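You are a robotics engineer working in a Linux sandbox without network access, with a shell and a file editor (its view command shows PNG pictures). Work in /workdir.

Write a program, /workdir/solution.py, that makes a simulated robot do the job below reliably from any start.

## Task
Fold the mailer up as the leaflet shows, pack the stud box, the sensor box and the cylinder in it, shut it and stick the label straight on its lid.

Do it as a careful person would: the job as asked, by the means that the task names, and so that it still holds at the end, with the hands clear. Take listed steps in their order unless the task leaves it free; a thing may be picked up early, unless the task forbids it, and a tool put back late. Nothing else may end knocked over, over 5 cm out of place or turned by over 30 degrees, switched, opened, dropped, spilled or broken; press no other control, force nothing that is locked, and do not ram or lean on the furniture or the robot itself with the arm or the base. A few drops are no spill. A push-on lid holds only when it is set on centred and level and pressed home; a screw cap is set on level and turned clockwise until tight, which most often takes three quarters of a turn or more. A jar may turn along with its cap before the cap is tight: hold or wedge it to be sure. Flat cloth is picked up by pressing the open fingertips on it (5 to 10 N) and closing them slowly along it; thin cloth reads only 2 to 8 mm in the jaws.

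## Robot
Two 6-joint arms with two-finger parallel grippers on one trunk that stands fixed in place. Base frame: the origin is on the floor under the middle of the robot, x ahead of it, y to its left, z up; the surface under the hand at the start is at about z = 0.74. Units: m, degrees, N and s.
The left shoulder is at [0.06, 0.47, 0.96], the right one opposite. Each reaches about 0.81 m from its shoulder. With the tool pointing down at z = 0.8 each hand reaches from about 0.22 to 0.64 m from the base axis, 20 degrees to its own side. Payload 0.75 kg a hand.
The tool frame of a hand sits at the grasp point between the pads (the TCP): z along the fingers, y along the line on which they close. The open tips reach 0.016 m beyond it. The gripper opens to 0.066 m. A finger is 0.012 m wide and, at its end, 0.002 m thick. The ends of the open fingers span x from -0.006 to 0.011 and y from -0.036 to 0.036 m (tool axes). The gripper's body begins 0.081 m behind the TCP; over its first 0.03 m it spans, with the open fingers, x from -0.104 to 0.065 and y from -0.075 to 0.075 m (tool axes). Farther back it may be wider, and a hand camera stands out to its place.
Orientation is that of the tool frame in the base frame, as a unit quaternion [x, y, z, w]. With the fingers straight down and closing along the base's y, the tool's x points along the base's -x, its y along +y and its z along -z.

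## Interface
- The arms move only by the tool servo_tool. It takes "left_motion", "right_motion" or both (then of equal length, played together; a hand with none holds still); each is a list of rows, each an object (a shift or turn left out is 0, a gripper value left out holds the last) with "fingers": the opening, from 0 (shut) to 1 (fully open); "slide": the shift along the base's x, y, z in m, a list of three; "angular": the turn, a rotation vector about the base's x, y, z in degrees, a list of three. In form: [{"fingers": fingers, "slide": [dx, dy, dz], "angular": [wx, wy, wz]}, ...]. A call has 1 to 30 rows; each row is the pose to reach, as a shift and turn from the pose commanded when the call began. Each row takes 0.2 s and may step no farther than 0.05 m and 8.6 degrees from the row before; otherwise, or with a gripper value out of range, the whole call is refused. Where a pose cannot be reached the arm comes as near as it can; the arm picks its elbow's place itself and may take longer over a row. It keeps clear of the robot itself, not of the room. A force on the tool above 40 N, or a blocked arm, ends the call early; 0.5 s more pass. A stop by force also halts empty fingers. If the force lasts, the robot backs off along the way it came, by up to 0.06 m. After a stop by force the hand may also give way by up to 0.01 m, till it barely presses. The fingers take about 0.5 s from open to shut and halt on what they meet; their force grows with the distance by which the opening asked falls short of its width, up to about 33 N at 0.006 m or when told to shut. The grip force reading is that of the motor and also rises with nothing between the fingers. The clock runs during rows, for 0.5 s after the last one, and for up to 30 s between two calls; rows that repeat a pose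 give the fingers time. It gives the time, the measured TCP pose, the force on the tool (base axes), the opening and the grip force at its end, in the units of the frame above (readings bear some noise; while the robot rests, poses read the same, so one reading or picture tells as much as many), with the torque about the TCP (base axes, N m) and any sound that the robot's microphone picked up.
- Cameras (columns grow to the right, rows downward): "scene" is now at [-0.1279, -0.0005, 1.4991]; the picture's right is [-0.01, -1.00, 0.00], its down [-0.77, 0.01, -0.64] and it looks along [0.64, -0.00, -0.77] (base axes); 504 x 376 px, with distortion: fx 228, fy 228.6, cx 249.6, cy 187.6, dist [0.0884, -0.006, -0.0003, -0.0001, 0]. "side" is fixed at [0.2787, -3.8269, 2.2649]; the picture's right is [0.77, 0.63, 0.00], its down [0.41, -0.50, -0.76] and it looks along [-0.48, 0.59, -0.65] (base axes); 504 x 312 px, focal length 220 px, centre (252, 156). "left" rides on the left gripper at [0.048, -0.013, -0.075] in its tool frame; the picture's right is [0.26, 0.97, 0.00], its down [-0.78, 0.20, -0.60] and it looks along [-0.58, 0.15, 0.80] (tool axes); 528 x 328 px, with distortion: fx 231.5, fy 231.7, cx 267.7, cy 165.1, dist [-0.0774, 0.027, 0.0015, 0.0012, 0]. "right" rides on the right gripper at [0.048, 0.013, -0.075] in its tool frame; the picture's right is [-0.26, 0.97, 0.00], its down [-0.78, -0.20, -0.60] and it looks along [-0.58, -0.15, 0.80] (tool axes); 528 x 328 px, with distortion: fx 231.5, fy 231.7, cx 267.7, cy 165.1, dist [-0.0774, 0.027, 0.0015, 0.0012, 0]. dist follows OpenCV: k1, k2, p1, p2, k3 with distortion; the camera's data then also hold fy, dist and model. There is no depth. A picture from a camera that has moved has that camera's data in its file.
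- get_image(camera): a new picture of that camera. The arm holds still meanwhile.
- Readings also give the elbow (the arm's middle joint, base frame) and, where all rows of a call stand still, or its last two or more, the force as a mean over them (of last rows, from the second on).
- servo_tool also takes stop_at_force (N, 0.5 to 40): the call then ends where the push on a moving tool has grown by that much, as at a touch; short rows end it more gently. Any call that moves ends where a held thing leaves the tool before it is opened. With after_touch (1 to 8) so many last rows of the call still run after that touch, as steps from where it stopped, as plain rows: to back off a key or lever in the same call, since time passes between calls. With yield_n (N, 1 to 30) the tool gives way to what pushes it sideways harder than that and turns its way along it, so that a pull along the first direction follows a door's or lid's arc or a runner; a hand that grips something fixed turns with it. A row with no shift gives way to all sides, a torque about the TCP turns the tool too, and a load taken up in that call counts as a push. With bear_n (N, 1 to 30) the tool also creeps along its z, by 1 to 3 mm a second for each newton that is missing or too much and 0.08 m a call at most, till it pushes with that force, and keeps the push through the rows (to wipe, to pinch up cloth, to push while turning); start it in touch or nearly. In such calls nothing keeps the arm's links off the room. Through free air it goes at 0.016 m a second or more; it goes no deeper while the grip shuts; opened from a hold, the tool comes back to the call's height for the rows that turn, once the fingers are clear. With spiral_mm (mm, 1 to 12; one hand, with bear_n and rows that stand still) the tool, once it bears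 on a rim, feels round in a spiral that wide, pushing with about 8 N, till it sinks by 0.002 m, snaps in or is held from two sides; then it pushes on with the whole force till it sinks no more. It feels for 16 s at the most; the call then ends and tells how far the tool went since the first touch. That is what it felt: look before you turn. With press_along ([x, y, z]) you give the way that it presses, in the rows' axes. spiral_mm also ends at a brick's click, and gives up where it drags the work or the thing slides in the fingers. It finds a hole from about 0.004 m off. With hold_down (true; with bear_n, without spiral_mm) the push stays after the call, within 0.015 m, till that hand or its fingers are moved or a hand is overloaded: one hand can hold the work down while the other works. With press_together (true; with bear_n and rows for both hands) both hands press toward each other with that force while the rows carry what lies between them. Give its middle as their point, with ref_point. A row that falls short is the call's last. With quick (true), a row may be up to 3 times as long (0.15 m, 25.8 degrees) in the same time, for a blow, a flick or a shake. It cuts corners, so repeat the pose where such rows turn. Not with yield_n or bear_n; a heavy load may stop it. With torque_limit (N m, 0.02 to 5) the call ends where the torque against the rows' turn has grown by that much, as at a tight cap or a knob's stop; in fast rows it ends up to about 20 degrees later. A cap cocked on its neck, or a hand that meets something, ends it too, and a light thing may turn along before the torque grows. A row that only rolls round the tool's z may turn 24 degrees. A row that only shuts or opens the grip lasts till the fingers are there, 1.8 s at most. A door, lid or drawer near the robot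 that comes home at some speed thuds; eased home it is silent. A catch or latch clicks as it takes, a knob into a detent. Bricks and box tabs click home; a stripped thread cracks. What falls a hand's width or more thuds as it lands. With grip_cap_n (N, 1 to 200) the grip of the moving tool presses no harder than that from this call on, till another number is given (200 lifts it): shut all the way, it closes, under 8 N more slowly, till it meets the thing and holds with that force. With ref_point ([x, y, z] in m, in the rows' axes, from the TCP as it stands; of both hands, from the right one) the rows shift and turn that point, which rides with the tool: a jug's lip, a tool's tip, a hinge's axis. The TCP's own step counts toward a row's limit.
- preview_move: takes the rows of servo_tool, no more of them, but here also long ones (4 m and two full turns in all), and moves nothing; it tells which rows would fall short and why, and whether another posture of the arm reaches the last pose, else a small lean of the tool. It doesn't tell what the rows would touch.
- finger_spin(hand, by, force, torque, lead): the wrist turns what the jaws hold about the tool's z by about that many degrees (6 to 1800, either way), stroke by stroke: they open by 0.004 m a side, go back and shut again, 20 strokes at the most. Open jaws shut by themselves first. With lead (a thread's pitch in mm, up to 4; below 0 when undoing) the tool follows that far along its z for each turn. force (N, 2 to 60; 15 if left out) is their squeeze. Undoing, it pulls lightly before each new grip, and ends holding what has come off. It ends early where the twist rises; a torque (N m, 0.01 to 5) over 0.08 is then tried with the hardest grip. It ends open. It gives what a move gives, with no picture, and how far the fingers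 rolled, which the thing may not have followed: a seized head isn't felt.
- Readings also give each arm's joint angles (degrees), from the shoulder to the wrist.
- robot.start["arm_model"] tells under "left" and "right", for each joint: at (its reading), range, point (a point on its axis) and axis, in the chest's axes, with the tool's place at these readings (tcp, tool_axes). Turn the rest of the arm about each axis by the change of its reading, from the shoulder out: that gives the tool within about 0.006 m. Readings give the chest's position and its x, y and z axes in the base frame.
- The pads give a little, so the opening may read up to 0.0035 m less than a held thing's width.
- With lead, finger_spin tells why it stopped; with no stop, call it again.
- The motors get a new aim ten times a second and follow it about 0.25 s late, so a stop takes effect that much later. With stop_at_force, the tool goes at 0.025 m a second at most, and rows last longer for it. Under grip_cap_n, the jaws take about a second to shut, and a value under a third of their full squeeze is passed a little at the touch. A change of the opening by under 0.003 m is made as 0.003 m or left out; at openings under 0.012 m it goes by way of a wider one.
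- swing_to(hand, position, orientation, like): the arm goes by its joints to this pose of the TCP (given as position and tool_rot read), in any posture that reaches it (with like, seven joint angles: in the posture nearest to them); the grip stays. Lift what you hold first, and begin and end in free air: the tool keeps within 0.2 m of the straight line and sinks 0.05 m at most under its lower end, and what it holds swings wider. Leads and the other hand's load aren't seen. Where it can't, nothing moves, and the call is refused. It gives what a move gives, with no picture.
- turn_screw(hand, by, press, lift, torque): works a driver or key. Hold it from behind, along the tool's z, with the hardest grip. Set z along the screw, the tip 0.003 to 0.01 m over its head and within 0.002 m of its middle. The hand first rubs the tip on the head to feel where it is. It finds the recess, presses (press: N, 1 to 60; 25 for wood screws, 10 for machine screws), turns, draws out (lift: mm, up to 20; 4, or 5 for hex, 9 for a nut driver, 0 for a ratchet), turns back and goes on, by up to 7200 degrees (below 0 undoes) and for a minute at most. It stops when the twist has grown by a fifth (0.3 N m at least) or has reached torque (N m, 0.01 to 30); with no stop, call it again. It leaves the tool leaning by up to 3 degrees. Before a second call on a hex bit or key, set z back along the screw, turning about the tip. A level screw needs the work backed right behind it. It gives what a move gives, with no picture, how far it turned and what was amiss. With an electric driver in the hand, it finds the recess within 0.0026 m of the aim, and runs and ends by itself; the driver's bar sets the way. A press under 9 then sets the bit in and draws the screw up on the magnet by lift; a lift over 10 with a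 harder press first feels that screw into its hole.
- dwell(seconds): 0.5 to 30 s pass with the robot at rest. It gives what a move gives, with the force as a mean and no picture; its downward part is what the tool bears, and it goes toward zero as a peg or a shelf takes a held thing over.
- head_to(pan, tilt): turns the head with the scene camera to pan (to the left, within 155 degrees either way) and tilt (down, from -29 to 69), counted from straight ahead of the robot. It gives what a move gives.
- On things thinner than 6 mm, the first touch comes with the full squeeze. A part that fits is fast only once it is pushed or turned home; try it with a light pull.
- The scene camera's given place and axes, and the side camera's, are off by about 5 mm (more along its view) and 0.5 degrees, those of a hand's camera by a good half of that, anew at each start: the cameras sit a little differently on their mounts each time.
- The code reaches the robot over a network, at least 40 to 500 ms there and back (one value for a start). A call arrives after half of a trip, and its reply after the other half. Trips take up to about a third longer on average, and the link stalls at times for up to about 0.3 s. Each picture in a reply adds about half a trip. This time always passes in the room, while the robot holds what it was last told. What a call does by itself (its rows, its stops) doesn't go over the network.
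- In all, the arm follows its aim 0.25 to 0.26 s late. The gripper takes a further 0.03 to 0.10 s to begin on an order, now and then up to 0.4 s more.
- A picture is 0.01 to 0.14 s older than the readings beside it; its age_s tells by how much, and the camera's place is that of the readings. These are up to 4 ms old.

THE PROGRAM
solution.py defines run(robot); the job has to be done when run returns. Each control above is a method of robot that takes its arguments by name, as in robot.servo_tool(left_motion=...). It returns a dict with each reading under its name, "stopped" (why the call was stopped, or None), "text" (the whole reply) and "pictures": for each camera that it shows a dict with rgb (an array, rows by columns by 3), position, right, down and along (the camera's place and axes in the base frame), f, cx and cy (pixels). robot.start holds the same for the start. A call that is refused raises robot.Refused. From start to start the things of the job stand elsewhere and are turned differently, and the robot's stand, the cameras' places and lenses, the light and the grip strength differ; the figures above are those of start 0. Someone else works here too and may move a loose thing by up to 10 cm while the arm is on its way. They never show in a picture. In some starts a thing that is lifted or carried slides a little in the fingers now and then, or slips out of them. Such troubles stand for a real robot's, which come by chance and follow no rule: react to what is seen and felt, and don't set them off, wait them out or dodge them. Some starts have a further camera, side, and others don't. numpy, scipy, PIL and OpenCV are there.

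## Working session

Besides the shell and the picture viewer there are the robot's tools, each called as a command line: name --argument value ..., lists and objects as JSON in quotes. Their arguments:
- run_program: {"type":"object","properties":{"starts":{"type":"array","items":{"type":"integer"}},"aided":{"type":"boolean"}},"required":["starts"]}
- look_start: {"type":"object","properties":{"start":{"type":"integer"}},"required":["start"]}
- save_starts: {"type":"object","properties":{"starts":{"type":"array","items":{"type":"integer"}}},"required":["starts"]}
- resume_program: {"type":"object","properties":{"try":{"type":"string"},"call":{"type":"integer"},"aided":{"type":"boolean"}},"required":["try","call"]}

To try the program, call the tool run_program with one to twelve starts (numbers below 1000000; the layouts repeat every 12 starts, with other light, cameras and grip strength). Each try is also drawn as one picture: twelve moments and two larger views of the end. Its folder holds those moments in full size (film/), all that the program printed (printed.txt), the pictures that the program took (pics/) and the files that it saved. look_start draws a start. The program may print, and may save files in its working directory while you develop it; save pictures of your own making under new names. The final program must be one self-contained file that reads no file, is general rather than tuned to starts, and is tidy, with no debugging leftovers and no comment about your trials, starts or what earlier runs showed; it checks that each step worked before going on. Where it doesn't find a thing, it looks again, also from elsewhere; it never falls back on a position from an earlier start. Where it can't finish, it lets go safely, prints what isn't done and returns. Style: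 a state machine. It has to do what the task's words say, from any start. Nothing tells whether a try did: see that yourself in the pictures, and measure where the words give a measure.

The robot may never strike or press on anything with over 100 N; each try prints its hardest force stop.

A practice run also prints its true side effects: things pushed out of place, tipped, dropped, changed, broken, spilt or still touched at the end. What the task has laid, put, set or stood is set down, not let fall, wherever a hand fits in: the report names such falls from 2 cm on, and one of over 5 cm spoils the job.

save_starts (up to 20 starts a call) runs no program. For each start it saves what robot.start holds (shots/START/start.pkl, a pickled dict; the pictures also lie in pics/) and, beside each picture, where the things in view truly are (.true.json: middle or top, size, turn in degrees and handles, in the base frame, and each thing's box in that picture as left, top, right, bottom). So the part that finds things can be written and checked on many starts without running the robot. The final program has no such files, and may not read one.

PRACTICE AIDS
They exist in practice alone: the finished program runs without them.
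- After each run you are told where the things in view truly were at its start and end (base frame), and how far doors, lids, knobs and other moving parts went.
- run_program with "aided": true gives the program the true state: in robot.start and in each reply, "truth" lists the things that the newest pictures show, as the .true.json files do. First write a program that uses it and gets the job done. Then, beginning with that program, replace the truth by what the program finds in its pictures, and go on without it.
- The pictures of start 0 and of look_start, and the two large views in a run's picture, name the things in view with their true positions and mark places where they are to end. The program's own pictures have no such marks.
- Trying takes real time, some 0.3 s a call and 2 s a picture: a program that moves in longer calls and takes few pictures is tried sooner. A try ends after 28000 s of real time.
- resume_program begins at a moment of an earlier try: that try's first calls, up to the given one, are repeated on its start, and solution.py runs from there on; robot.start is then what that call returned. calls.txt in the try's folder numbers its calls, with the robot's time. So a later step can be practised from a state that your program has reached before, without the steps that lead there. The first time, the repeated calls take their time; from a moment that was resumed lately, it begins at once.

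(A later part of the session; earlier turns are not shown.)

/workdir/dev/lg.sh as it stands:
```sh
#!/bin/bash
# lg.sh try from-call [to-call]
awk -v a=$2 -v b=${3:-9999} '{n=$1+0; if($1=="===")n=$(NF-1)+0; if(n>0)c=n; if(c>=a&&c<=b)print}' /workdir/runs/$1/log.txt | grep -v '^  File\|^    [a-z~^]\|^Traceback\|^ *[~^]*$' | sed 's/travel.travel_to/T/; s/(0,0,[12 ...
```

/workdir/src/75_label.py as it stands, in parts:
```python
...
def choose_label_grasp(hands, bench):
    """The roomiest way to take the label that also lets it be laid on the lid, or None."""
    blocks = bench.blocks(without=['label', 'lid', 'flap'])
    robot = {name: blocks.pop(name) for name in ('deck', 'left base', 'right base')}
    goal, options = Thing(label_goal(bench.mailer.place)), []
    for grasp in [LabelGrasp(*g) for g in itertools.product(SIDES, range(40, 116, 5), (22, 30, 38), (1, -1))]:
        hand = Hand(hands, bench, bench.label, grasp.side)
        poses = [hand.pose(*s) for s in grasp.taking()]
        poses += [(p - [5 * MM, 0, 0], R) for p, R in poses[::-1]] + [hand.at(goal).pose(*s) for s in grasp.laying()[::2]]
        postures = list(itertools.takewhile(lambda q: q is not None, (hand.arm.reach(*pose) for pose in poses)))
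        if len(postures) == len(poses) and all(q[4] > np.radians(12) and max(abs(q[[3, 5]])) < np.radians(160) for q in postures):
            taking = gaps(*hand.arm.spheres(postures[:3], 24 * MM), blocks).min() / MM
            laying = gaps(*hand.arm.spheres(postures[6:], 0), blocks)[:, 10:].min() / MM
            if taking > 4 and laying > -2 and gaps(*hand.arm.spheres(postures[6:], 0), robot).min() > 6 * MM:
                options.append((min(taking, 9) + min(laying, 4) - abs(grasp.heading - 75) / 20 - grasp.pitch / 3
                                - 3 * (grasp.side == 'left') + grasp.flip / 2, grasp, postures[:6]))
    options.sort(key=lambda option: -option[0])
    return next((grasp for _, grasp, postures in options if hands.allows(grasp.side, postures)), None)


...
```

```bash
cd /workdir; W=200 dev/lg.sh 100_start158 74 116 | cut -c1-170
```

```text
=== make room call 74 t=0
   [75] every row is in reach
77 T m  | l(-90,329,83)e(2,-0,1)f(3,-1,-2)w66
  item 78 stud box 1 (0.2307, 0.3455, -79.0) true(1,2,9,a0.0,t0)
79 make_room.take_item m  | l(-90,331,35)e(1,-1,1)f(0,-1,2)w66
  item 81 stud box 1 (0.2106, 0.2563, -80.2) true(0,3,9,a0.2,t0)
82 make_room.take_item m  | l(-92,332,93)e(0,1,-1)f(-0,-0,-4)w66
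83 T m  | l(-88,242,78)e(-1,0,-0)f(-3,3,2)w66
  item 84 stud box 1 (0.2123, 0.2572, -79.3) true(1,1,9,a-0.7,t0)
85 drag_item.pin m  | l(-103,241,28)e(-2,-0,1)f(1,-2,1)w0
89 drag_item.pin m  | l(-101,242,19)e(0,1,0)f(1,-1,2)w0
90 pin.press m  | l(-102,242,19)e(0,1,-0)f(1,-0,8)w0
91 drag_item.drag m  | l(-96,287,19)e(2,1,0)f(3,-4,0)w0
92 let_go.relax m  | l(-93,286,20)e(3,-1,1)f(-2,1,-2)w0
93 drag.let_go m  | l(-93,286,69)e(3,-1,0)f(-1,1,-4)w0
   [94] every row is in reach
95 T m  | l(-93,275,82)e(2,0,0)f(-2,3,1)w66
  item 96 stud box 1 (0.2211, 0.2995, -78.9) true(2,2,9,a-0.1,t0)
97 make_room.take_item m  | l(-91,272,34)e(2,-1,-0)f(1,-1,2)w66
  item 99 stud box 1 (0.2212, 0.2995, -79.0) true(1,2,9,a-0.0,t0)
100 make_room.take_item m  | l(-95,275,9)e(-2,2,2)f(-4,2,6)w66
101 gripped_size.grip m  | l(-94,274,8)e(-0,1,1)f(-3,4,6)w52
102 gripped_size.grip m  | l(-94,274,8)e(-0,1,1)f(-3,3,5)w52
103 make_room.set_aside m  | l(-94,274,35)e(-1,2,1)f(3,-3,-5)w52
104 set_aside.set_down !l:stud box -8 m  | l(-39,479,16)e(-3,0,0)f(-2,0,1)w52
107 set_aside.set_down m  | l(-36,481,8)e(-1,2,1)f(-5,-1,3)w52
108 release_item.grip m  | l(-38,480,8)e(-2,1,1)f(-11,-4,18)w62
109 release_item.back_off m  | l(-17,448,83)e(0,1,-0)f(-2,1,-3)w65
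  item 110 stud box 1 (0.3009, 0.5009, -89.2) true(3,3,9,a-0.8,t0)
=== make room call 110 t=217
111 T m  | l(-13,227,149)e(-1,2,-1)f(-0,1,-3)w65
112 T m  | r(30,-223,147)e(0,1,-3)f(-3,-3,-0)w66
115 SEE (0.2909, 0.0070, -5.3)  ; m  | 
```

```bash
cd /workdir; sed -i 's/gaps(\*hand.arm.spheres(postures\[6:\], 0), robot).min() > 6 \* MM/gaps(*hand.arm.spheres(postures[6:], 0), robot).min() > 18 * MM/' src/75_label.py; grep -n "18 \* MM" src/75_label.py; python3 dev/dry.py all 0 1 4 6 7; wc -l src/*; cat src/25_box.py src/30_view.py
```

```text
48:            if taking > 4 and laying > -2 and gaps(*hand.arm.spheres(postures[6:], 0), robot).min() > 18 * MM:
0 26 t=869
1 27 t=880
4 25 t=849
6 25 t=851
7 25 t=848
   step.take_label right right base n=3 min -10
   pack.set_aside left left base n=1 min -1
    97 src/10_base.py
   286 src/20_arm.py
    48 src/25_box.py
   119 src/27_bench.py
   119 src/30_view.py
   176 src/33_shape.py
    81 src/37_cal.py
    15 src/40_survey.py
   147 src/45_eyes.py
   134 src/50_hand.py
   262 src/60_fold.py
   117 src/65_pack.py
   106 src/70_shut.py
    67 src/75_label.py
   682 src/90_job.py
     6 src/99_run.py
  2462 total


# ---------------------------------------------------------------- the mailer

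def mirrored(half):
    return list(half) + [(x, -y) for x, y in half[::-1]]


def panel_table():
    """For each panel: its parent, a point on its crease, the crease's axis, and its outline on the flat blank."""
    panels = {'floor': (None, (0, 0), (0, 0), mirrored([(-56.5, 98.2), (56.5, 98.2)])),
              'front': ('floor', (-56.5, 0), (0, 1), mirrored([(-56.5, 95), (-119.5, 95)])),
              'back': ('floor', (56.5, 0), (0, -1), mirrored([(56.5, 95), (119.5, 95)])),
              'lid': ('back', (119.5, 0), (0, -1), mirrored([(119.5, 87), (229.5, 87)])),
              'flap': ('lid', (229.5, 0), (0, -1), mirrored([(229.5, 83), (270, 83), (283, 77), (288.7, 64)]))}
    ear = [(60, 95), (60, 147.5), (103, 147.5), (117, 122), (117, 95)]
    for side, s in SIGN.items():
        for name, parent, outline in (
                ('outer', 'floor', [(-58, 98.2), (-58, 161.3), (58, 161.3), (58, 98.2)]),
                ('top', side + ' outer', [(-55, 161.3), (-55, 168.1), (55, 168.1), (55, 161.3)]),
                ('inner', side + ' top', [(-54.5, 168.1), (-52.5, 230), (52.5, 230), (54.5, 168.1)]),
                ('front ear', 'front', [(-x, y) for x, y in ear]),
                ('back ear', 'back', ear),
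                ('wing', 'lid', [(121, 87), (127, 103.5), (136.5, 117.5), (150, 130.5), (169, 141), (204.5, 141),
                                 (223.5, 87)])):
            panels[side + ' ' + name] = (parent, (0, s * outline[0][1]), (s, 0), [(x, s * y) for x, y in outline])
    return panels


PANELS = panel_table()
CARD = 3.0                                    # thickness of the card in mm; the creases lie in its middle


def panel_frames(folds):
    """For each panel the turn and shift that take its points on the flat blank to where they are folded to."""
    frames = {'floor': (np.eye(3), np.zeros(3))}
    for name, (parent, point, axis, _) in PANELS.items():
        if parent:
            R, t = frames[parent]
            turn, point = spin(np.radians(folds.get(name, 0.0)) * np.r_[axis, 0]), np.r_[point, CARD / 2]
            frames[name] = (R @ turn, R @ (point - turn @ point) + t)
    return frames


def on_panel(name, folds, x, y, lift=0.0):
    """Where a point of the flat blank is once folded; lift counts from the middle of the card to its upper face."""
    R, t = panel_frames(folds)[name]
    return R @ [x, y, CARD / 2 + lift] + t


# ---------------------------------------------------------------- pictures

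BENCH_COLOUR = np.array([0.92, 1.0, 1.12])    # red, green and blue of the bench top in a balanced picture
DECK_EDGE = (0.140, 0.90)                     # x and z of the edge that hides the near bench from the scene camera
FINGER_HULL = np.array([(-2, 0, 16), (8.5, 0, 16), (-17, 1, -40), (-20, 5, -62), (10, 0, -62), (10, 32, -62), (12, 33, -42),
                        (26, 3, -44), (26, 25, -44), (26, 27, -56)])
TINTS = {'card': (0.14, 0.40), 'plain': (0.015, 0.13), 'orange': (0.1, 1.0)}


class View:
    """A picture, and where the arms were when it was taken."""

    def __init__(self, picture, arms, name, balance=1.0):
        self.name, self.arm = name, arms.get(name)
        self.lens = (picture['f'], picture.get('fy', picture['f']), picture['cx'], picture['cy'])
        self.dist = np.array(picture.get('dist', np.zeros(5)), float)
        if self.arm:
            self.q, self.camera = self.arm.q.copy(), self.arm.camera()
        else:
            axes = np.array([picture['right'], picture['down'], picture['along']]).T
            self.given = self.camera = np.array(picture['position']), Rotation.from_matrix(axes).as_matrix()
        self.rgb = cv2.GaussianBlur(np.asarray(picture['rgb'], np.float32), (0, 0), 0.6) * np.float32(balance)
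        self.gray = self.rgb.mean(2)
        self.tint = (self.rgb[..., 0] - self.rgb[..., 2]) / (3 * self.gray + 12)
        self.clear = self.unhidden(arms)

    def unhidden(self, arms):
        """Marks the pixels whose rays pass clear of both arms and of the robot's deck."""
        (c, R), (fx, fy, cx, cy), size = self.camera, self.lens, self.gray.shape[::-1]
        uv = np.stack(np.meshgrid(np.arange(1.5, size[0], 4), np.arange(1.5, size[1], 4)), -1)
        flat = cv2.undistortPoints(uv.reshape(-1, 1, 2), np.array([[fx, 0, cx], [0, fy, cy], [0, 0, 1]]), self.dist)[:, 0]
        rays = unit(np.c_[flat, np.ones(len(flat))]) @ R.T
        clear = (c[0] + rays[:, 0] * (DECK_EDGE[1] - c[2]) / rays[:, 2] > DECK_EDGE[0]) | bool(self.arm)
        for arm in arms.values():
            if arm is not self.arm:
                (middles,), radii = arm.spheres(arm.q, arm.width)
                along = rays @ (middles - c).T
                clear &= ((along < 0) | (((middles - c) ** 2).sum(1) - along ** 2 > (radii + 4 * MM) ** 2)).all(1)
        mask = cv2.resize(clear.reshape(uv.shape[:2]).astype(np.uint8), size, interpolation=cv2.INTER_NEAREST)
        if self.arm:
            p, axes = self.arm.pose(self.q)
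            for sign in (1, -1):
                finger = p + (FINGER_HULL * MM + [0, self.arm.width / 2, 0]) * [1, sign, 1] @ axes.T
                cv2.fillConvexPoly(mask, cv2.convexHull(np.round(self.project(finger)).astype(np.int32)), 0)
        return cv2.erode(mask, np.ones((5, 5))).astype(np.float32)

    def bench_balance(self):
        """The colour gains that give the bench top its known colour."""
        x, y = np.meshgrid(np.arange(0.2, 0.62, 0.01), np.arange(-0.45, 0.6, 0.01))
        uv = self.project(np.stack([x, y, np.full_like(x, TABLE)], -1))
        rgb = self.sample(self.rgb, uv)[self.sample(self.clear, uv) > 0.9] + 1
        warmth = rgb[:, 0] / rgb[:, 2]
        bench = np.median(rgb[warmth < np.percentile(warmth, 10) * 1.25], axis=0)
        return BENCH_COLOUR * bench[1] / bench

    def without(self, blocks):
        """The same view, with whatever these blocks cover counted as hidden."""
        view = copy.copy(self)
        view.clear = self.clear.copy()
        for middle, axes, half in blocks:
            corners = middle + (np.array(list(itertools.product((-1, 1), repeat=3))) * (half + 3 * MM)) @ axes.T
            if np.all(unit(corners - self.camera[0]) @ self.camera[1][:, 2] > 0.3):
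                cv2.fillConvexPoly(view.clear, cv2.convexHull(np.round(self.project(corners)).astype(np.int32)), 0)
        return view

    def colour(self, name):
        """From +1 where a pixel has a kind of colour to -1 where it has another; 0 where it is hidden or too dark."""
        if name == 'white':
            shade = self.rgb.min(2)
            return np.clip((shade / np.float32(np.percentile(shade, 99.5)) - 0.72) / 0.08, -1, 1) * self.clear
        low, high = TINTS[name]
        redness = self.rgb @ np.float32([1, -2, 1]) / (3 * self.gray + 12) - 0.06 if name == 'orange' else 1
        inside = np.clip(np.minimum(np.minimum(self.tint - low, high - self.tint), redness) / 0.03, -1, 1)
        if name == 'plain':                   # which takes in glare and red print
            red = self.rgb @ np.float32([1, -3, 2]) / (3 * self.gray + 12)
            inside = np.maximum(inside, np.clip(np.maximum((self.rgb.min(2) - 205) / 15, (red - 0.2) / 0.05), -1, 1))
            inside = cv2.morphologyEx(inside, cv2.MORPH_OPEN, np.ones((3, 3)))
        return inside * np.clip((self.gray - (30 if name == 'plain' else 16) * (self.tint > -0.02)) / 12, 0, 1) * self.clear

    def project(self, points, camera=None):
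        c, R = camera or self.camera
        X = (np.asarray(points) - c) @ R
        z = np.maximum(X[..., 2], 1e-3)
        x, y = X[..., 0] / z, X[..., 1] / z
        k1, k2, p1, p2, _ = self.dist
        r2 = np.minimum(x * x + y * y, 4.0)
        g = 1 + k1 * r2 + k2 * r2 * r2
        fx, fy, cx, cy = self.lens
        return np.stack([fx * (x * g + 2 * p1 * x * y + p2 * (r2 + 2 * x * x)) + cx,
                         fy * (y * g + p1 * (r2 + 2 * y * y) + 2 * p2 * x * y) + cy], -1)

    def sample(self, image, uv):
        """The values of an image at rows of pixels; 0 outside it."""
        uv = np.clip(uv, -9, 9999).astype(np.float32).reshape(-1, uv.shape[-2], 2)
        return cv2.remap(image, uv, None, cv2.INTER_LINEAR)

    def normals(self, points, tangents, outward, camera=None):
        """Pixels of edge points and the edge's normals there, pointing outward."""
        uv = self.project(points, camera)
        t = unit(self.project(points + tangents * MM, camera) - uv)
        n = np.stack([t[:, 1], -t[:, 0]], -1)
        return uv, n * np.sign(((self.project(points + outward * MM, camera) - uv) * n).sum(1))[:, None]


def nudged(camera, change):
    """A camera's pose after a shift and a turn."""
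    return camera[0] + change[:3], spin(change[3:]) @ camera[1]


def robust_step(J, r, scale, prior):
    """The step x that best makes J x = r, with outliers beyond scale, and its information matrix."""
    x = np.zeros(J.shape[1])
    for _ in range(6):
        w = 1 / (1 + ((r - J @ x) / scale) ** 2)
        A = J.T @ (J * w[:, None])
        x = np.linalg.solve(A + prior, J.T @ (w * r))
    return x, A
```

```bash
cd /workdir; cat src/33_shape.py src/37_cal.py src/40_survey.py
```

```text
# ---------------------------------------------------------------- shapes in pictures

class Shape:
    """Flat convex plates of one colour. They are posed by frames: a turn and a shift for each plate."""

    def __init__(self, colour, outlines, thickness, step, keep=lambda x, y: True):
        self.colour, self.half = colour, thickness / 2 * MM
        self.bounds = np.zeros((len(outlines), max(map(len, outlines)), 3))
        rows = []
        for plate, outline in enumerate(outlines):
            corners = np.array(outline, float)
            for k, (a, b) in enumerate(zip(corners, np.roll(corners, -1, 0))):
                along = unit(b - a)
                out = np.array([along[1], -along[0]])
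                out *= np.sign(out @ (a - corners.mean(0)))
                self.bounds[plate, k] = (*out, -out @ a * MM)
                n = round(np.linalg.norm(b - a) / step)
                rows += [(plate, *p * MM, 0, *along, 0, *out, 0) for p in np.linspace(a, b, 2 * n + 1)[1::2] if keep(*p)]
        rows = np.array(rows)
        self.plates, self.points, self.tangents, self.outward = rows[:, 0].astype(int), rows[:, 1:4], rows[:, 4:7], rows[:, 7:]

    def rim(self, frames, view, camera):
        """The edges that a view shows: their plates, points on those, ways along and across, and which lie on the outline."""
        (R, t), c = frames, camera[0]
        turns = R[self.plates]
        points, along, outward = (np.einsum('nij,nj->ni', turns, v) for v in (self.points, self.tangents, self.outward))
        rays = points + t[self.plates] - c
        across = unit(np.cross(along, rays))
        across *= np.where((across * outward).sum(1) < 0, -1, 1)[:, None]
        face = self.half * np.sign((across * turns[:, :, 2]).sum(1))[:, None]
        reach = np.linalg.norm(rays, axis=1)
        probes = (rays + face * turns[:, :, 2] + across * (2 * reach / view.lens[0])[:, None]) @ R
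        eyes = np.einsum('pij,pi->pj', R, c - t)[:, None]
        s = -eyes[..., 2] / (probes[..., 2] + 1e-12)
        hits = (eyes + s[..., None] * probes)[..., :2] @ self.bounds[:, :, :2].transpose(0, 2, 1) + self.bounds[:, None, :, 2]
        behind = np.where((hits <= 0).all(2) & (s > 0), (s - 1) * reach, np.inf)
        gap, backing = behind.min(0), behind.argmin(0)
        height, slant = (np.abs((R[backing, :, 2] * v).sum(1)) for v in (rays + c - t[backing], turns[:, :, 2]))
        seen = np.isinf(gap) | (gap > -5 * MM - 4 * reach / view.lens[0]) & ((slant < 0.9) | (height > 8 * MM))
        seen &= (rays @ camera[1][:, 2] > 0.03) & (np.abs((along * rays).sum(1)) < 0.95 * reach)
        return self.plates[seen], (self.points + face * [0, 0, 1])[seen], along[seen], across[seen], np.isinf(gap[seen])

    @staticmethod
    def placed(frames, plates, points):
        return np.einsum('nij,nj->ni', frames[0][plates], points) + frames[1][plates]

    def match(self, frames, view, colour, camera=None):
        """How well a view bears out the edges: the colour has to end at the outline, and the shade to change at the rest."""
        camera = camera or view.camera
        plates, points, along, across, outline = self.rim(frames, view, camera)
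        if not len(plates):
            return 0.0
        points = self.placed(frames, plates, points)
        uv, n = view.normals(points, along, across, camera)
        pixel = np.linalg.norm(points - camera[0], axis=1) / view.lens[0]
        line = uv[:, None] + (np.maximum(3 * MM / pixel, 1.2)[:, None] * [-2.5, -1, 1, 2.5])[..., None] * n[:, None]
        kind, shade = view.sample(colour, line), np.log(view.sample(view.gray, line) + 8)
        known = view.sample(view.clear, line).min(1)
        edge = np.where(outline, kind @ [0.25, 0.25, -0.25, -0.25] - 0.25,
                        np.minimum(np.abs(shade[:, 1] - shade[:, 2]) / 0.2, 1) * 0.5 * (kind.min(1) > 0) - 0.2)
        return float(known @ (edge + 0.5 * np.minimum(kind[:, 0], 0)))

    def edges(self, frames, view, camera, colour, radius):
        """Seeks the edges within a radius (m). Gives plates, points, pixels, normals, offsets and weights of those found."""
        plates, points, along, across, outline = self.rim(frames, view, camera)
        if not len(plates):
            return plates, points, np.zeros((0, 2)), np.zeros((0, 2)), np.zeros(0), np.zeros(0)
        world = self.placed(frames, plates, points)
        uv, n = view.normals(world, along, across, camera)
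        pixel = np.linalg.norm(world - camera[0], axis=1) / view.lens[0]
        limit = np.clip(radius / pixel, 1.5, 20)
        s = np.arange(-np.ceil(limit.max()) - 2, np.ceil(limit.max()) + 2.1, 0.5)
        line = uv[:, None] + s[None, :, None] * n[:, None]
        kind, clear, rgb = (view.sample(image, line) for image in (colour, view.clear, view.rgb))
        slope = np.linalg.norm(rgb[:, 5:-3] - rgb[:, 3:-5], axis=2)
        fits = np.where(outline[:, None], kind[:, 8:] < 0.1, (kind[:, 8:] > 0) & (slope > 0.08 * rgb[:, 4:-4].mean(2)))
        fits &= (kind[:, :-8] > 0.1) & (clear[:, 8:] > 0.9) & (np.abs(s[4:-4]) <= limit[:, None])
        score = slope * fits * np.exp(-0.5 * (s[4:-4] / limit[:, None]) ** 2)
        peak = np.clip(score.argmax(1), 1, score.shape[1] - 2)
        a, b, c = (slope[np.arange(len(peak)), peak + k] for k in (-1, 0, 1))
        offset = s[4:-4][peak] + 0.25 * np.clip((c - a) / np.maximum(2 * b - a - c, 1e-3), -2, 2)
        weight = np.where(outline, 1, 0.5) / np.hypot(0.4, 1.0 * MM / pixel)
        found = score.max(1) > 1.5
        return [v[found] for v in (plates, points, uv, n, offset, weight)]

    def fit(self, pose, mean, spread, views, radii, start=None, play=None):
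        """The values, near mean, for which the frames pose(values) best fit the edges in the views.

        Each camera may shift and turn by its play. Also gives the cameras' changes and the information matrix."""
        count, colours = len(mean), [view.colour(self.colour) for view in views]
        spread = np.r_[spread, np.ravel([play or CAMERA_PLAY[view.name] for view in views])]
        mean = np.r_[mean, np.zeros(6 * len(views))]
        x = mean.copy()
        x[:count] = x[:count] if start is None else start
        for radius in radii:
            frames, J, r = pose(x[:count]), [], []
            others = [pose(x[:count] + 1e-3 * step) for step in np.diag(spread[:count])]
            for k, (view, colour) in enumerate(zip(views, colours)):
                own = slice(count + 6 * k, count + 6 * k + 6)
                camera = nudged(view.camera, x[own])
                plates, points, uv, n, offset, weight = self.edges(frames, view, camera, colour, radius * MM)
                moves = [view.project(self.placed(f, plates, points), camera) for f in others]
                moves += [view.project(self.placed(frames, plates, points), nudged(view.camera, x[own] + 1e-3 * step))
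                          for step in np.diag(spread[own])]
                rows = np.zeros((len(uv), len(x)))
                rows[:, np.r_[:count, own]] = (((np.array(moves) - uv) * n).sum(2) * weight * 1e3).T
                J.append(rows / SAMPLE_NOISE)
                r.append(offset * weight / SAMPLE_NOISE)
            J, r, z = np.vstack(J), np.concatenate(r), (x - mean) / spread
            z, information = robust_step(J, r + J @ z, max(1.0, radius / 4) / SAMPLE_NOISE, np.eye(len(x)))
            x = mean + z * spread
        return x[:count], x[count:].reshape(-1, 6), information / np.outer(spread, spread)

    def seek(self, pose, place, views, reach, step, turns):
        """Tries the frames pose(place) at all shifts within reach (mm along x and y) and at several turns.

        Gives the share of the outline that fits at the best place, and that place."""
        xs, ys = (np.arange(-(r // step), r // step + 1) * step * MM for r in reach)
        shifts = np.stack(np.meshgrid(xs, ys, [0.0]), -1).reshape(-1, 1, 3)
        scores, shown = np.zeros((2, len(turns), len(shifts)))
        for view in views:
            size = 2 * int(4 * MM * view.lens[0] / np.linalg.norm(place.origin - view.camera[0])) + 1
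            colour = cv2.morphologyEx(view.colour(self.colour), cv2.MORPH_CLOSE, np.ones((size, size)))
            for i, turn in enumerate(turns):
                frames = pose(place.shifted(0, 0, turn))
                plates, points, _, across, outline = self.rim(frames, view, view.camera)
                pick = np.flatnonzero(outline)[::1 + outline.sum() // 60]
                points, across = self.placed(frames, plates[pick], points[pick]), across[pick] * 1.3 * step * MM
                if len(pick):
                    inner, outer = (view.project(shifts + points + d * across) for d in (-1, 1))
                    clear, inner, outer = view.sample(view.clear, outer), view.sample(colour, inner), view.sample(colour, outer)
                    scores[i] += (np.minimum(inner, -outer) * clear).mean(1)
                    shown[i] += clear.mean(1)
        scores /= shown + 0.2
        i, k = np.unravel_index(scores.argmax(), scores.shape)
        return scores[i, k], place.shifted(*shifts[k, 0, :2], turns[i])

    def refine(self, pose, place, views, radii, rise=0.0):
        """The place, near a given one, at which the frames pose(place) fit the views best."""
        change = self.fit(lambda x: pose(place.shifted(*x)), np.zeros(4), [0.01, 0.01, 5, rise + 1e-5], views, radii)[0]
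        return place.shifted(*change)


def rectangle(length, width):
    return mirrored([(-length / 2, width / 2), (length / 2, width / 2)])


class Cuboid(Shape):
    """A block that stands on the bench; with no height, a sheet."""

    def __init__(self, colour, length, width, height):
        faces = [(np.eye(3), [0, 0, height], length, width)]
        for s in (1, -1) if height else ():
            faces += [(rot('y', 90), [s * length / 2, 0, height / 2], height, width),
                      (rot('x', 90), [0, s * width / 2, height / 2], length, height)]
        super().__init__(colour, [rectangle(*face[2:]) for face in faces], 0, 6)
        self.turns, self.middles = (np.array([face[k] for face in faces]) for k in (0, 1))

    def at(self, place):
        return place.R @ self.turns, place.world(self.middles)


def mailer_frames(place, folds):
    R, t = map(np.array, zip(*panel_frames(folds).values()))
    return place.R @ R, place.world(t + R[:, :, 2] * CARD / 2)


SAMPLE_NOISE = 2.5                            # edge points err together, so each counts for less
CAMERA_PLAY = {name: [shift * MM] * 3 + [np.radians(turn)] * 3
               for name, shift, turn in (('scene', 1.5, 0.1), ('left', 1.5, 0.4), ('right', 1.5, 0.4))}
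MAILER = Shape('card', [panel[3] for panel in PANELS.values()], CARD, 8,
               lambda x, y: not (abs(y) > 229 and 15 < abs(x) < 45 or x < -119 and abs(y) < 13))
ITEM_SHAPES = {size: Cuboid('orange' if name == 'sensor box' else 'plain', *size) for name in ITEMS for size in stances(name)}
LABEL_SHAPE = Cuboid('white', *LABEL, 0)


# ---------------------------------------------------------------- calibration

ARM_SPREAD = np.r_[np.radians([1.0, 1.0, 1.0, 3.0, 3.0, 3.0]), [0.03] * 3, [0.05] * 3, [0.001] * 3]
SCENE_SPREAD = np.r_[[0.005] * 3, np.radians([0.5] * 3)]


def finger_edges():
    """Points and tangents along the outline of the open fingers as their camera sees them."""
    corners = np.array([[-9.87, 35, -9], [-1.83, 33, 15.9], [8.41, 33.1, 15.9], [13.76, 43, -9]]) * MM
    spans = (np.linspace(0, 0.92, 8), np.linspace(0.2, 0.8, 6), np.linspace(0.08, 1, 8))
    points = np.vstack([a + f[:, None] * (b - a) for a, b, f in zip(corners, corners[1:], spans)])
    tangents = np.vstack([np.tile(unit(b - a), (len(f), 1)) for a, b, f in zip(corners, corners[1:], spans)])
    return np.vstack([points, points * [1, -1, 1]]), np.vstack([tangents, tangents * [1, -1, 1]])


def fit_mount(views):
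    """How a hand camera sits on its mount, from the outline of its open fingers. Also the information matrix."""
    view, side = views[0], views[0].name
    gray = np.mean([v.gray for v in views], 0)
    points, tangents = finger_edges()
    middles = np.repeat(points.reshape(2, -1, 3).mean(1), len(points) // 2, 0)
    x, prior = np.zeros(6), np.diag([1 / 0.003 ** 2] * 3 + [1 / 0.005 ** 2] * 3)

    def camera(x):
        return CAMERA_AT[side] + x[:3], CAMERA_AXES[side] @ spin(x[3:])

    for radius in (16, 10, 5, 2, 2):
        uv, n = view.normals(points, tangents, unit(points - middles), camera(x))
        s = np.arange(-radius - 1, radius + 1.01, 0.25)
        profile = view.sample(gray, uv[:, None] + s[None, :, None] * n[:, None])
        slope = (profile[:, 8:] - profile[:, :-8]) * (radius < 3 or profile[:, :-8] < np.median(profile[:, 0]) + 15)
        ok = slope.max(1) > 8
        J = np.array([((view.project(points, camera(x + e)) - uv) * n).sum(1) / 1e-5 for e in np.eye(6) * 1e-5]).T[ok]
        x, A = robust_step(J, s[4:-4][slope.argmax(1)][ok] + J @ x, max(0.5, radius / 3), prior)
    return x, A + prior


def fit_camera(view, frames, rough):
    """Where a camera was, from the mailer at a known place; with the weights of that pose and how well it fits."""
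    view, colour = copy.copy(view), view.colour('card')
    if rough and view.arm:
        (c, R), wrist, best = view.camera, view.arm.pose(view.q)[0], np.zeros(3)

        def swung(turn):
            return wrist + spin(turn) @ (c - wrist), spin(turn) @ R

        for step, n in ((2.0, 3), (0.8, 1)):
            grid = best + np.radians(step) * (np.indices((2 * n + 1,) * 3).reshape(3, -1).T - n)
            best = max(grid, key=lambda turn: MAILER.match(frames, view, colour, swung(turn)))
        view.camera = swung(best)
    _, (change,), information = MAILER.fit(lambda _: frames, [], [], [view], (14, 10, 6, 4, 3, 2) if rough else (6, 4, 2, 2),
                                           play=[0.02] * 3 + [0.08] * 3)
    camera = nudged(view.camera, change)
    spread = np.linalg.inv(information + np.eye(6)) + np.diag([0.0007 ** 2] * 3 + [0.002 ** 2] * 3) * (1 if view.arm else 0.1)
    return camera, np.linalg.inv(np.linalg.cholesky(spread)), MAILER.match(frames, view, colour, camera)


def fit_errors(arms, scene_error, sightings, place, mounts):
    """Fits the errors of both arms and of the scene camera, and the mailer's place, to the sightings.

    A sighting is a view, its camera's pose in the mailer's frame, and the weights of that pose."""
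    def unpack(x):
        return {'left': x[:15], 'right': x[15:30]}, x[30:36], place.shifted(*x[36:])

    def errors(x):
        cals, scene, at = unpack(x)
        out = [x / spread] + [np.linalg.cholesky(A).T @ (cals[side][6:12] - m) for side, (m, A) in mounts.items()]
        for view, (c, R), weights in sightings:
            c0, R0 = view.arm.camera(view.q, cals[view.name]) if view.arm else nudged(view.given, scene)
            out.append(weights @ np.r_[at.world(c) - c0, unspin(at.R @ R @ R0.T)])
        return np.concatenate(out)

    spread = np.r_[ARM_SPREAD, ARM_SPREAD, SCENE_SPREAD, 0.05, 0.05, 5]
    x = np.r_[arms['left'].cal, arms['right'].cal, scene_error, 0, 0, 0]
    for scale in (30, 6, 3, 3):
        r = errors(x)
        J = np.array([(r - errors(x + 1e-4 * step)) / 1e-4 for step in np.diag(spread)]).T
        x = x + spread * robust_step(J, r, scale, 1e-3 * np.eye(len(x)))[0]
    return unpack(x)


def survey_poses(side, place):
    """Poses from which a hand camera sees much of the flat blank, with the wrist held in different ways."""
    s = SIGN[side]
    middle = Place(np.clip(place.x, 0.30, 0.36), s * max(s * place.y, -0.05), 0)
    return [middle.pose([x, s * y, z], attitude(s * yaw, 0, s * lean)) for x, y, z, yaw, lean in
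            ((0, 150, 125, -90, 0), (90, 110, 105, -135, 5), (10, 110, 85, -85, 30), (0, 60, 60, -60, 15),
             (-30, 70, 80, -5, 30))]


def overview_poses(side):
    """Poses from which a hand camera looks over its half of the bench."""
    s = SIGN[side]
    return [Place(0, 0, 0).pose([x, s * 520, 340], attitude(-90 * s, 0, s * lean)) for x, lean in ((320, 10), (320, -20), (440, -10))]
```

```bash
cd /workdir; sed -n 1,86p src/45_eyes.py; sed -n 135,200p src/45_eyes.py; cat src/99_run.py; sed -n '/def survey/,/def make_room/p' src/90_job.py
```

```text
# ---------------------------------------------------------------- keeping track of the things

class Eyes:
    """Takes pictures and brings the bench's beliefs up to date."""

    def __init__(self, hands, bench):
        self.hands, self.bench = hands, bench
        self.balances, self.scene_error = {}, np.zeros(6)

    def shoot(self, name):
        picture = self.hands.robot.get_image(camera=name)['pictures'][name]
        if name not in self.balances:
            self.balances[name] = View(picture, self.hands.arms, name).bench_balance()
        view = View(picture, self.hands.arms, name, self.balances[name])
        if name == 'scene':
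            view.camera = nudged(view.given, self.scene_error)
        return view

    def posed(self, place):
        return mailer_frames(place, self.bench.folds)

    def find_blank(self, views):
        """Seeks the mailer all over the bench. Gives its place, or None."""
        share, place = MAILER.seek(self.posed, Place(0.36, 0.08, 0), views, (180, 240), 8, np.arange(-72, 73, 4))
        return MAILER.refine(self.posed, place, views, (10, 6, 4, 3)) if share > 0.35 else None

    def calibrate(self, views):
        """Finds the errors of the arms and cameras from many views of the mailer at rest."""
        arms, place = self.hands.arms, self.bench.mailer.place
        mounts = {side: fit_mount([view for view in views if view.name == side]) for side in SIDES}
        for rough in (True, False):
            sightings = []
            for view in views:
                (c, R), weights, match = fit_camera(view, self.posed(place), rough)
                sightings += [(view, (place.local(c), place.R.T @ R), weights)] * (match > 25)
            if min(sum(view.name == side for view, _, _ in sightings) for side in SIDES) < 3:
                raise Trouble('the hand cameras do not see the mailer')
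            cals, self.scene_error, place = fit_errors(arms, self.scene_error, sightings, place, mounts)
            for side in SIDES:
                arms[side].cal = cals[side].copy()
            for view in views:
                view.camera = view.arm.camera(view.q) if view.arm else nudged(view.given, self.scene_error)
        self.bench.mailer.place = place

    def see_mailer(self, changed):
        """Finds the mailer's place and folds; `changed` gives the former angles of folds that should just have changed."""
        bench, views = self.bench, [self.shoot(name) for name in ('scene', *SIDES)]
        colours = [view.colour('card') for view in views]

        def match(place, folds):
            frames = mailer_frames(place, folds)
            return sum(MAILER.match(frames, view, colour) for view, colour in zip(views, colours))

        guesses, before, hoped = [], {**bench.folds, **changed}, dict(bench.folds)
        for folds in (hoped, before) if hoped != before else (hoped,):
            pose = functools.partial(mailer_frames, folds=folds)
            found = MAILER.seek(pose, bench.mailer.place, views[:1], (120, 120), 6, np.arange(-40, 41, 4))[1]
            for place, trust in ((bench.mailer.place, 12), (found, 0)):
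                place = MAILER.refine(pose, place, views, (8, 5, 3))
                guesses.append((match(place, folds) + trust, place, folds))
        _, place, folds = max(guesses, key=lambda guess: guess[0])

        def doubt(name, angle):
            return min(abs(angle - hoped[name]), abs(angle - before[name]) + 8) / 12

        for steps in (np.arange(-45, 46, 5), np.arange(-18, 19, 3)):
            for name in [name for name in PANELS if name in changed and 'top' not in name]:
                tried = [{**folds, name: folds[name] + step} for step in steps]
                if name == 'back':
                    tried += [{**option, 'lid': folds['lid'] - step} for option, step in zip(tried, steps)]
                folds = max(tried, key=lambda option: match(place, option) - doubt(name, option[name]))
        loose = [name for name in PANELS if name in changed or abs(folds[name]) > 4 and name not in bench.locked]

        def unpack(x):
            return place.shifted(*x[:3]), {**folds, **dict(zip(loose, x[3:]))}

        x = MAILER.fit(lambda x: mailer_frames(*unpack(x)), [0, 0, 0] + [folds[name] for name in loose],
                       [0.005, 0.005, 3] + [8 if name in changed else 3 for name in loose], views, (7, 4, 3, 2))[0]
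        place, folds = unpack(x)
        if match(place, folds) < 25:
            raise Trouble('the mailer is not to be seen')
        bench.mailer.place = place
        bench.folds.update(folds)


    def find_held_label(self, views, around, grip):
        """Seeks the label as it droops from fingers at a point over a place. Gives the place under it, or None."""
        level = unit(grip * [1, 1, 0])

        def frames(place, droop=17, roll=0):
            turn = spin(np.radians(droop) * np.cross(level, [0, 0, 1]) + np.radians(roll) * level)
            return (place.R @ turn)[None], place.world(grip - turn @ (grip * [1, 1, 0]))[None]

        share, place = LABEL_SHAPE.seek(frames, around, views, (24, 24), 4, np.arange(-24, 25, 2))
        x = LABEL_SHAPE.fit(lambda x: frames(place.shifted(*x[:4]), *x[4:]), np.array([0, 0, 0, 0, 17.0, 0]),
                            [0.01, 0.01, 5, 0.002, 4, 4], views, (8, 6, 4, 2))[0]
        return place.shifted(*x[:3]) if share > 0.3 else None


def run(robot):
    job, state = Job(robot), 'survey'
    while state != 'done':
        state = job.step(state)
    def survey(self):
        """Finds the things, and calibrates the arms and cameras on the flat blank."""
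        self.rest()
        self.find_label()
        place = self.mailer.place = self.search('mailer', self.eyes.find_blank, 'left')
        views = []
        for side in SIDES:
            for pose in survey_poses(side, place):
                self.both.travel_to(side, pose)
                views.append(self.eyes.shoot(side))
            self.both.travel_to(side, rest_pose(side))
        if not place.near(self.search('mailer', self.eyes.find_blank, 'left'), 4, 1.5):
            return 'survey'
        self.eyes.calibrate(views + [self.eyes.shoot('scene')])
        self.find_label()
        return 'make room'

    def make_room(self):
```

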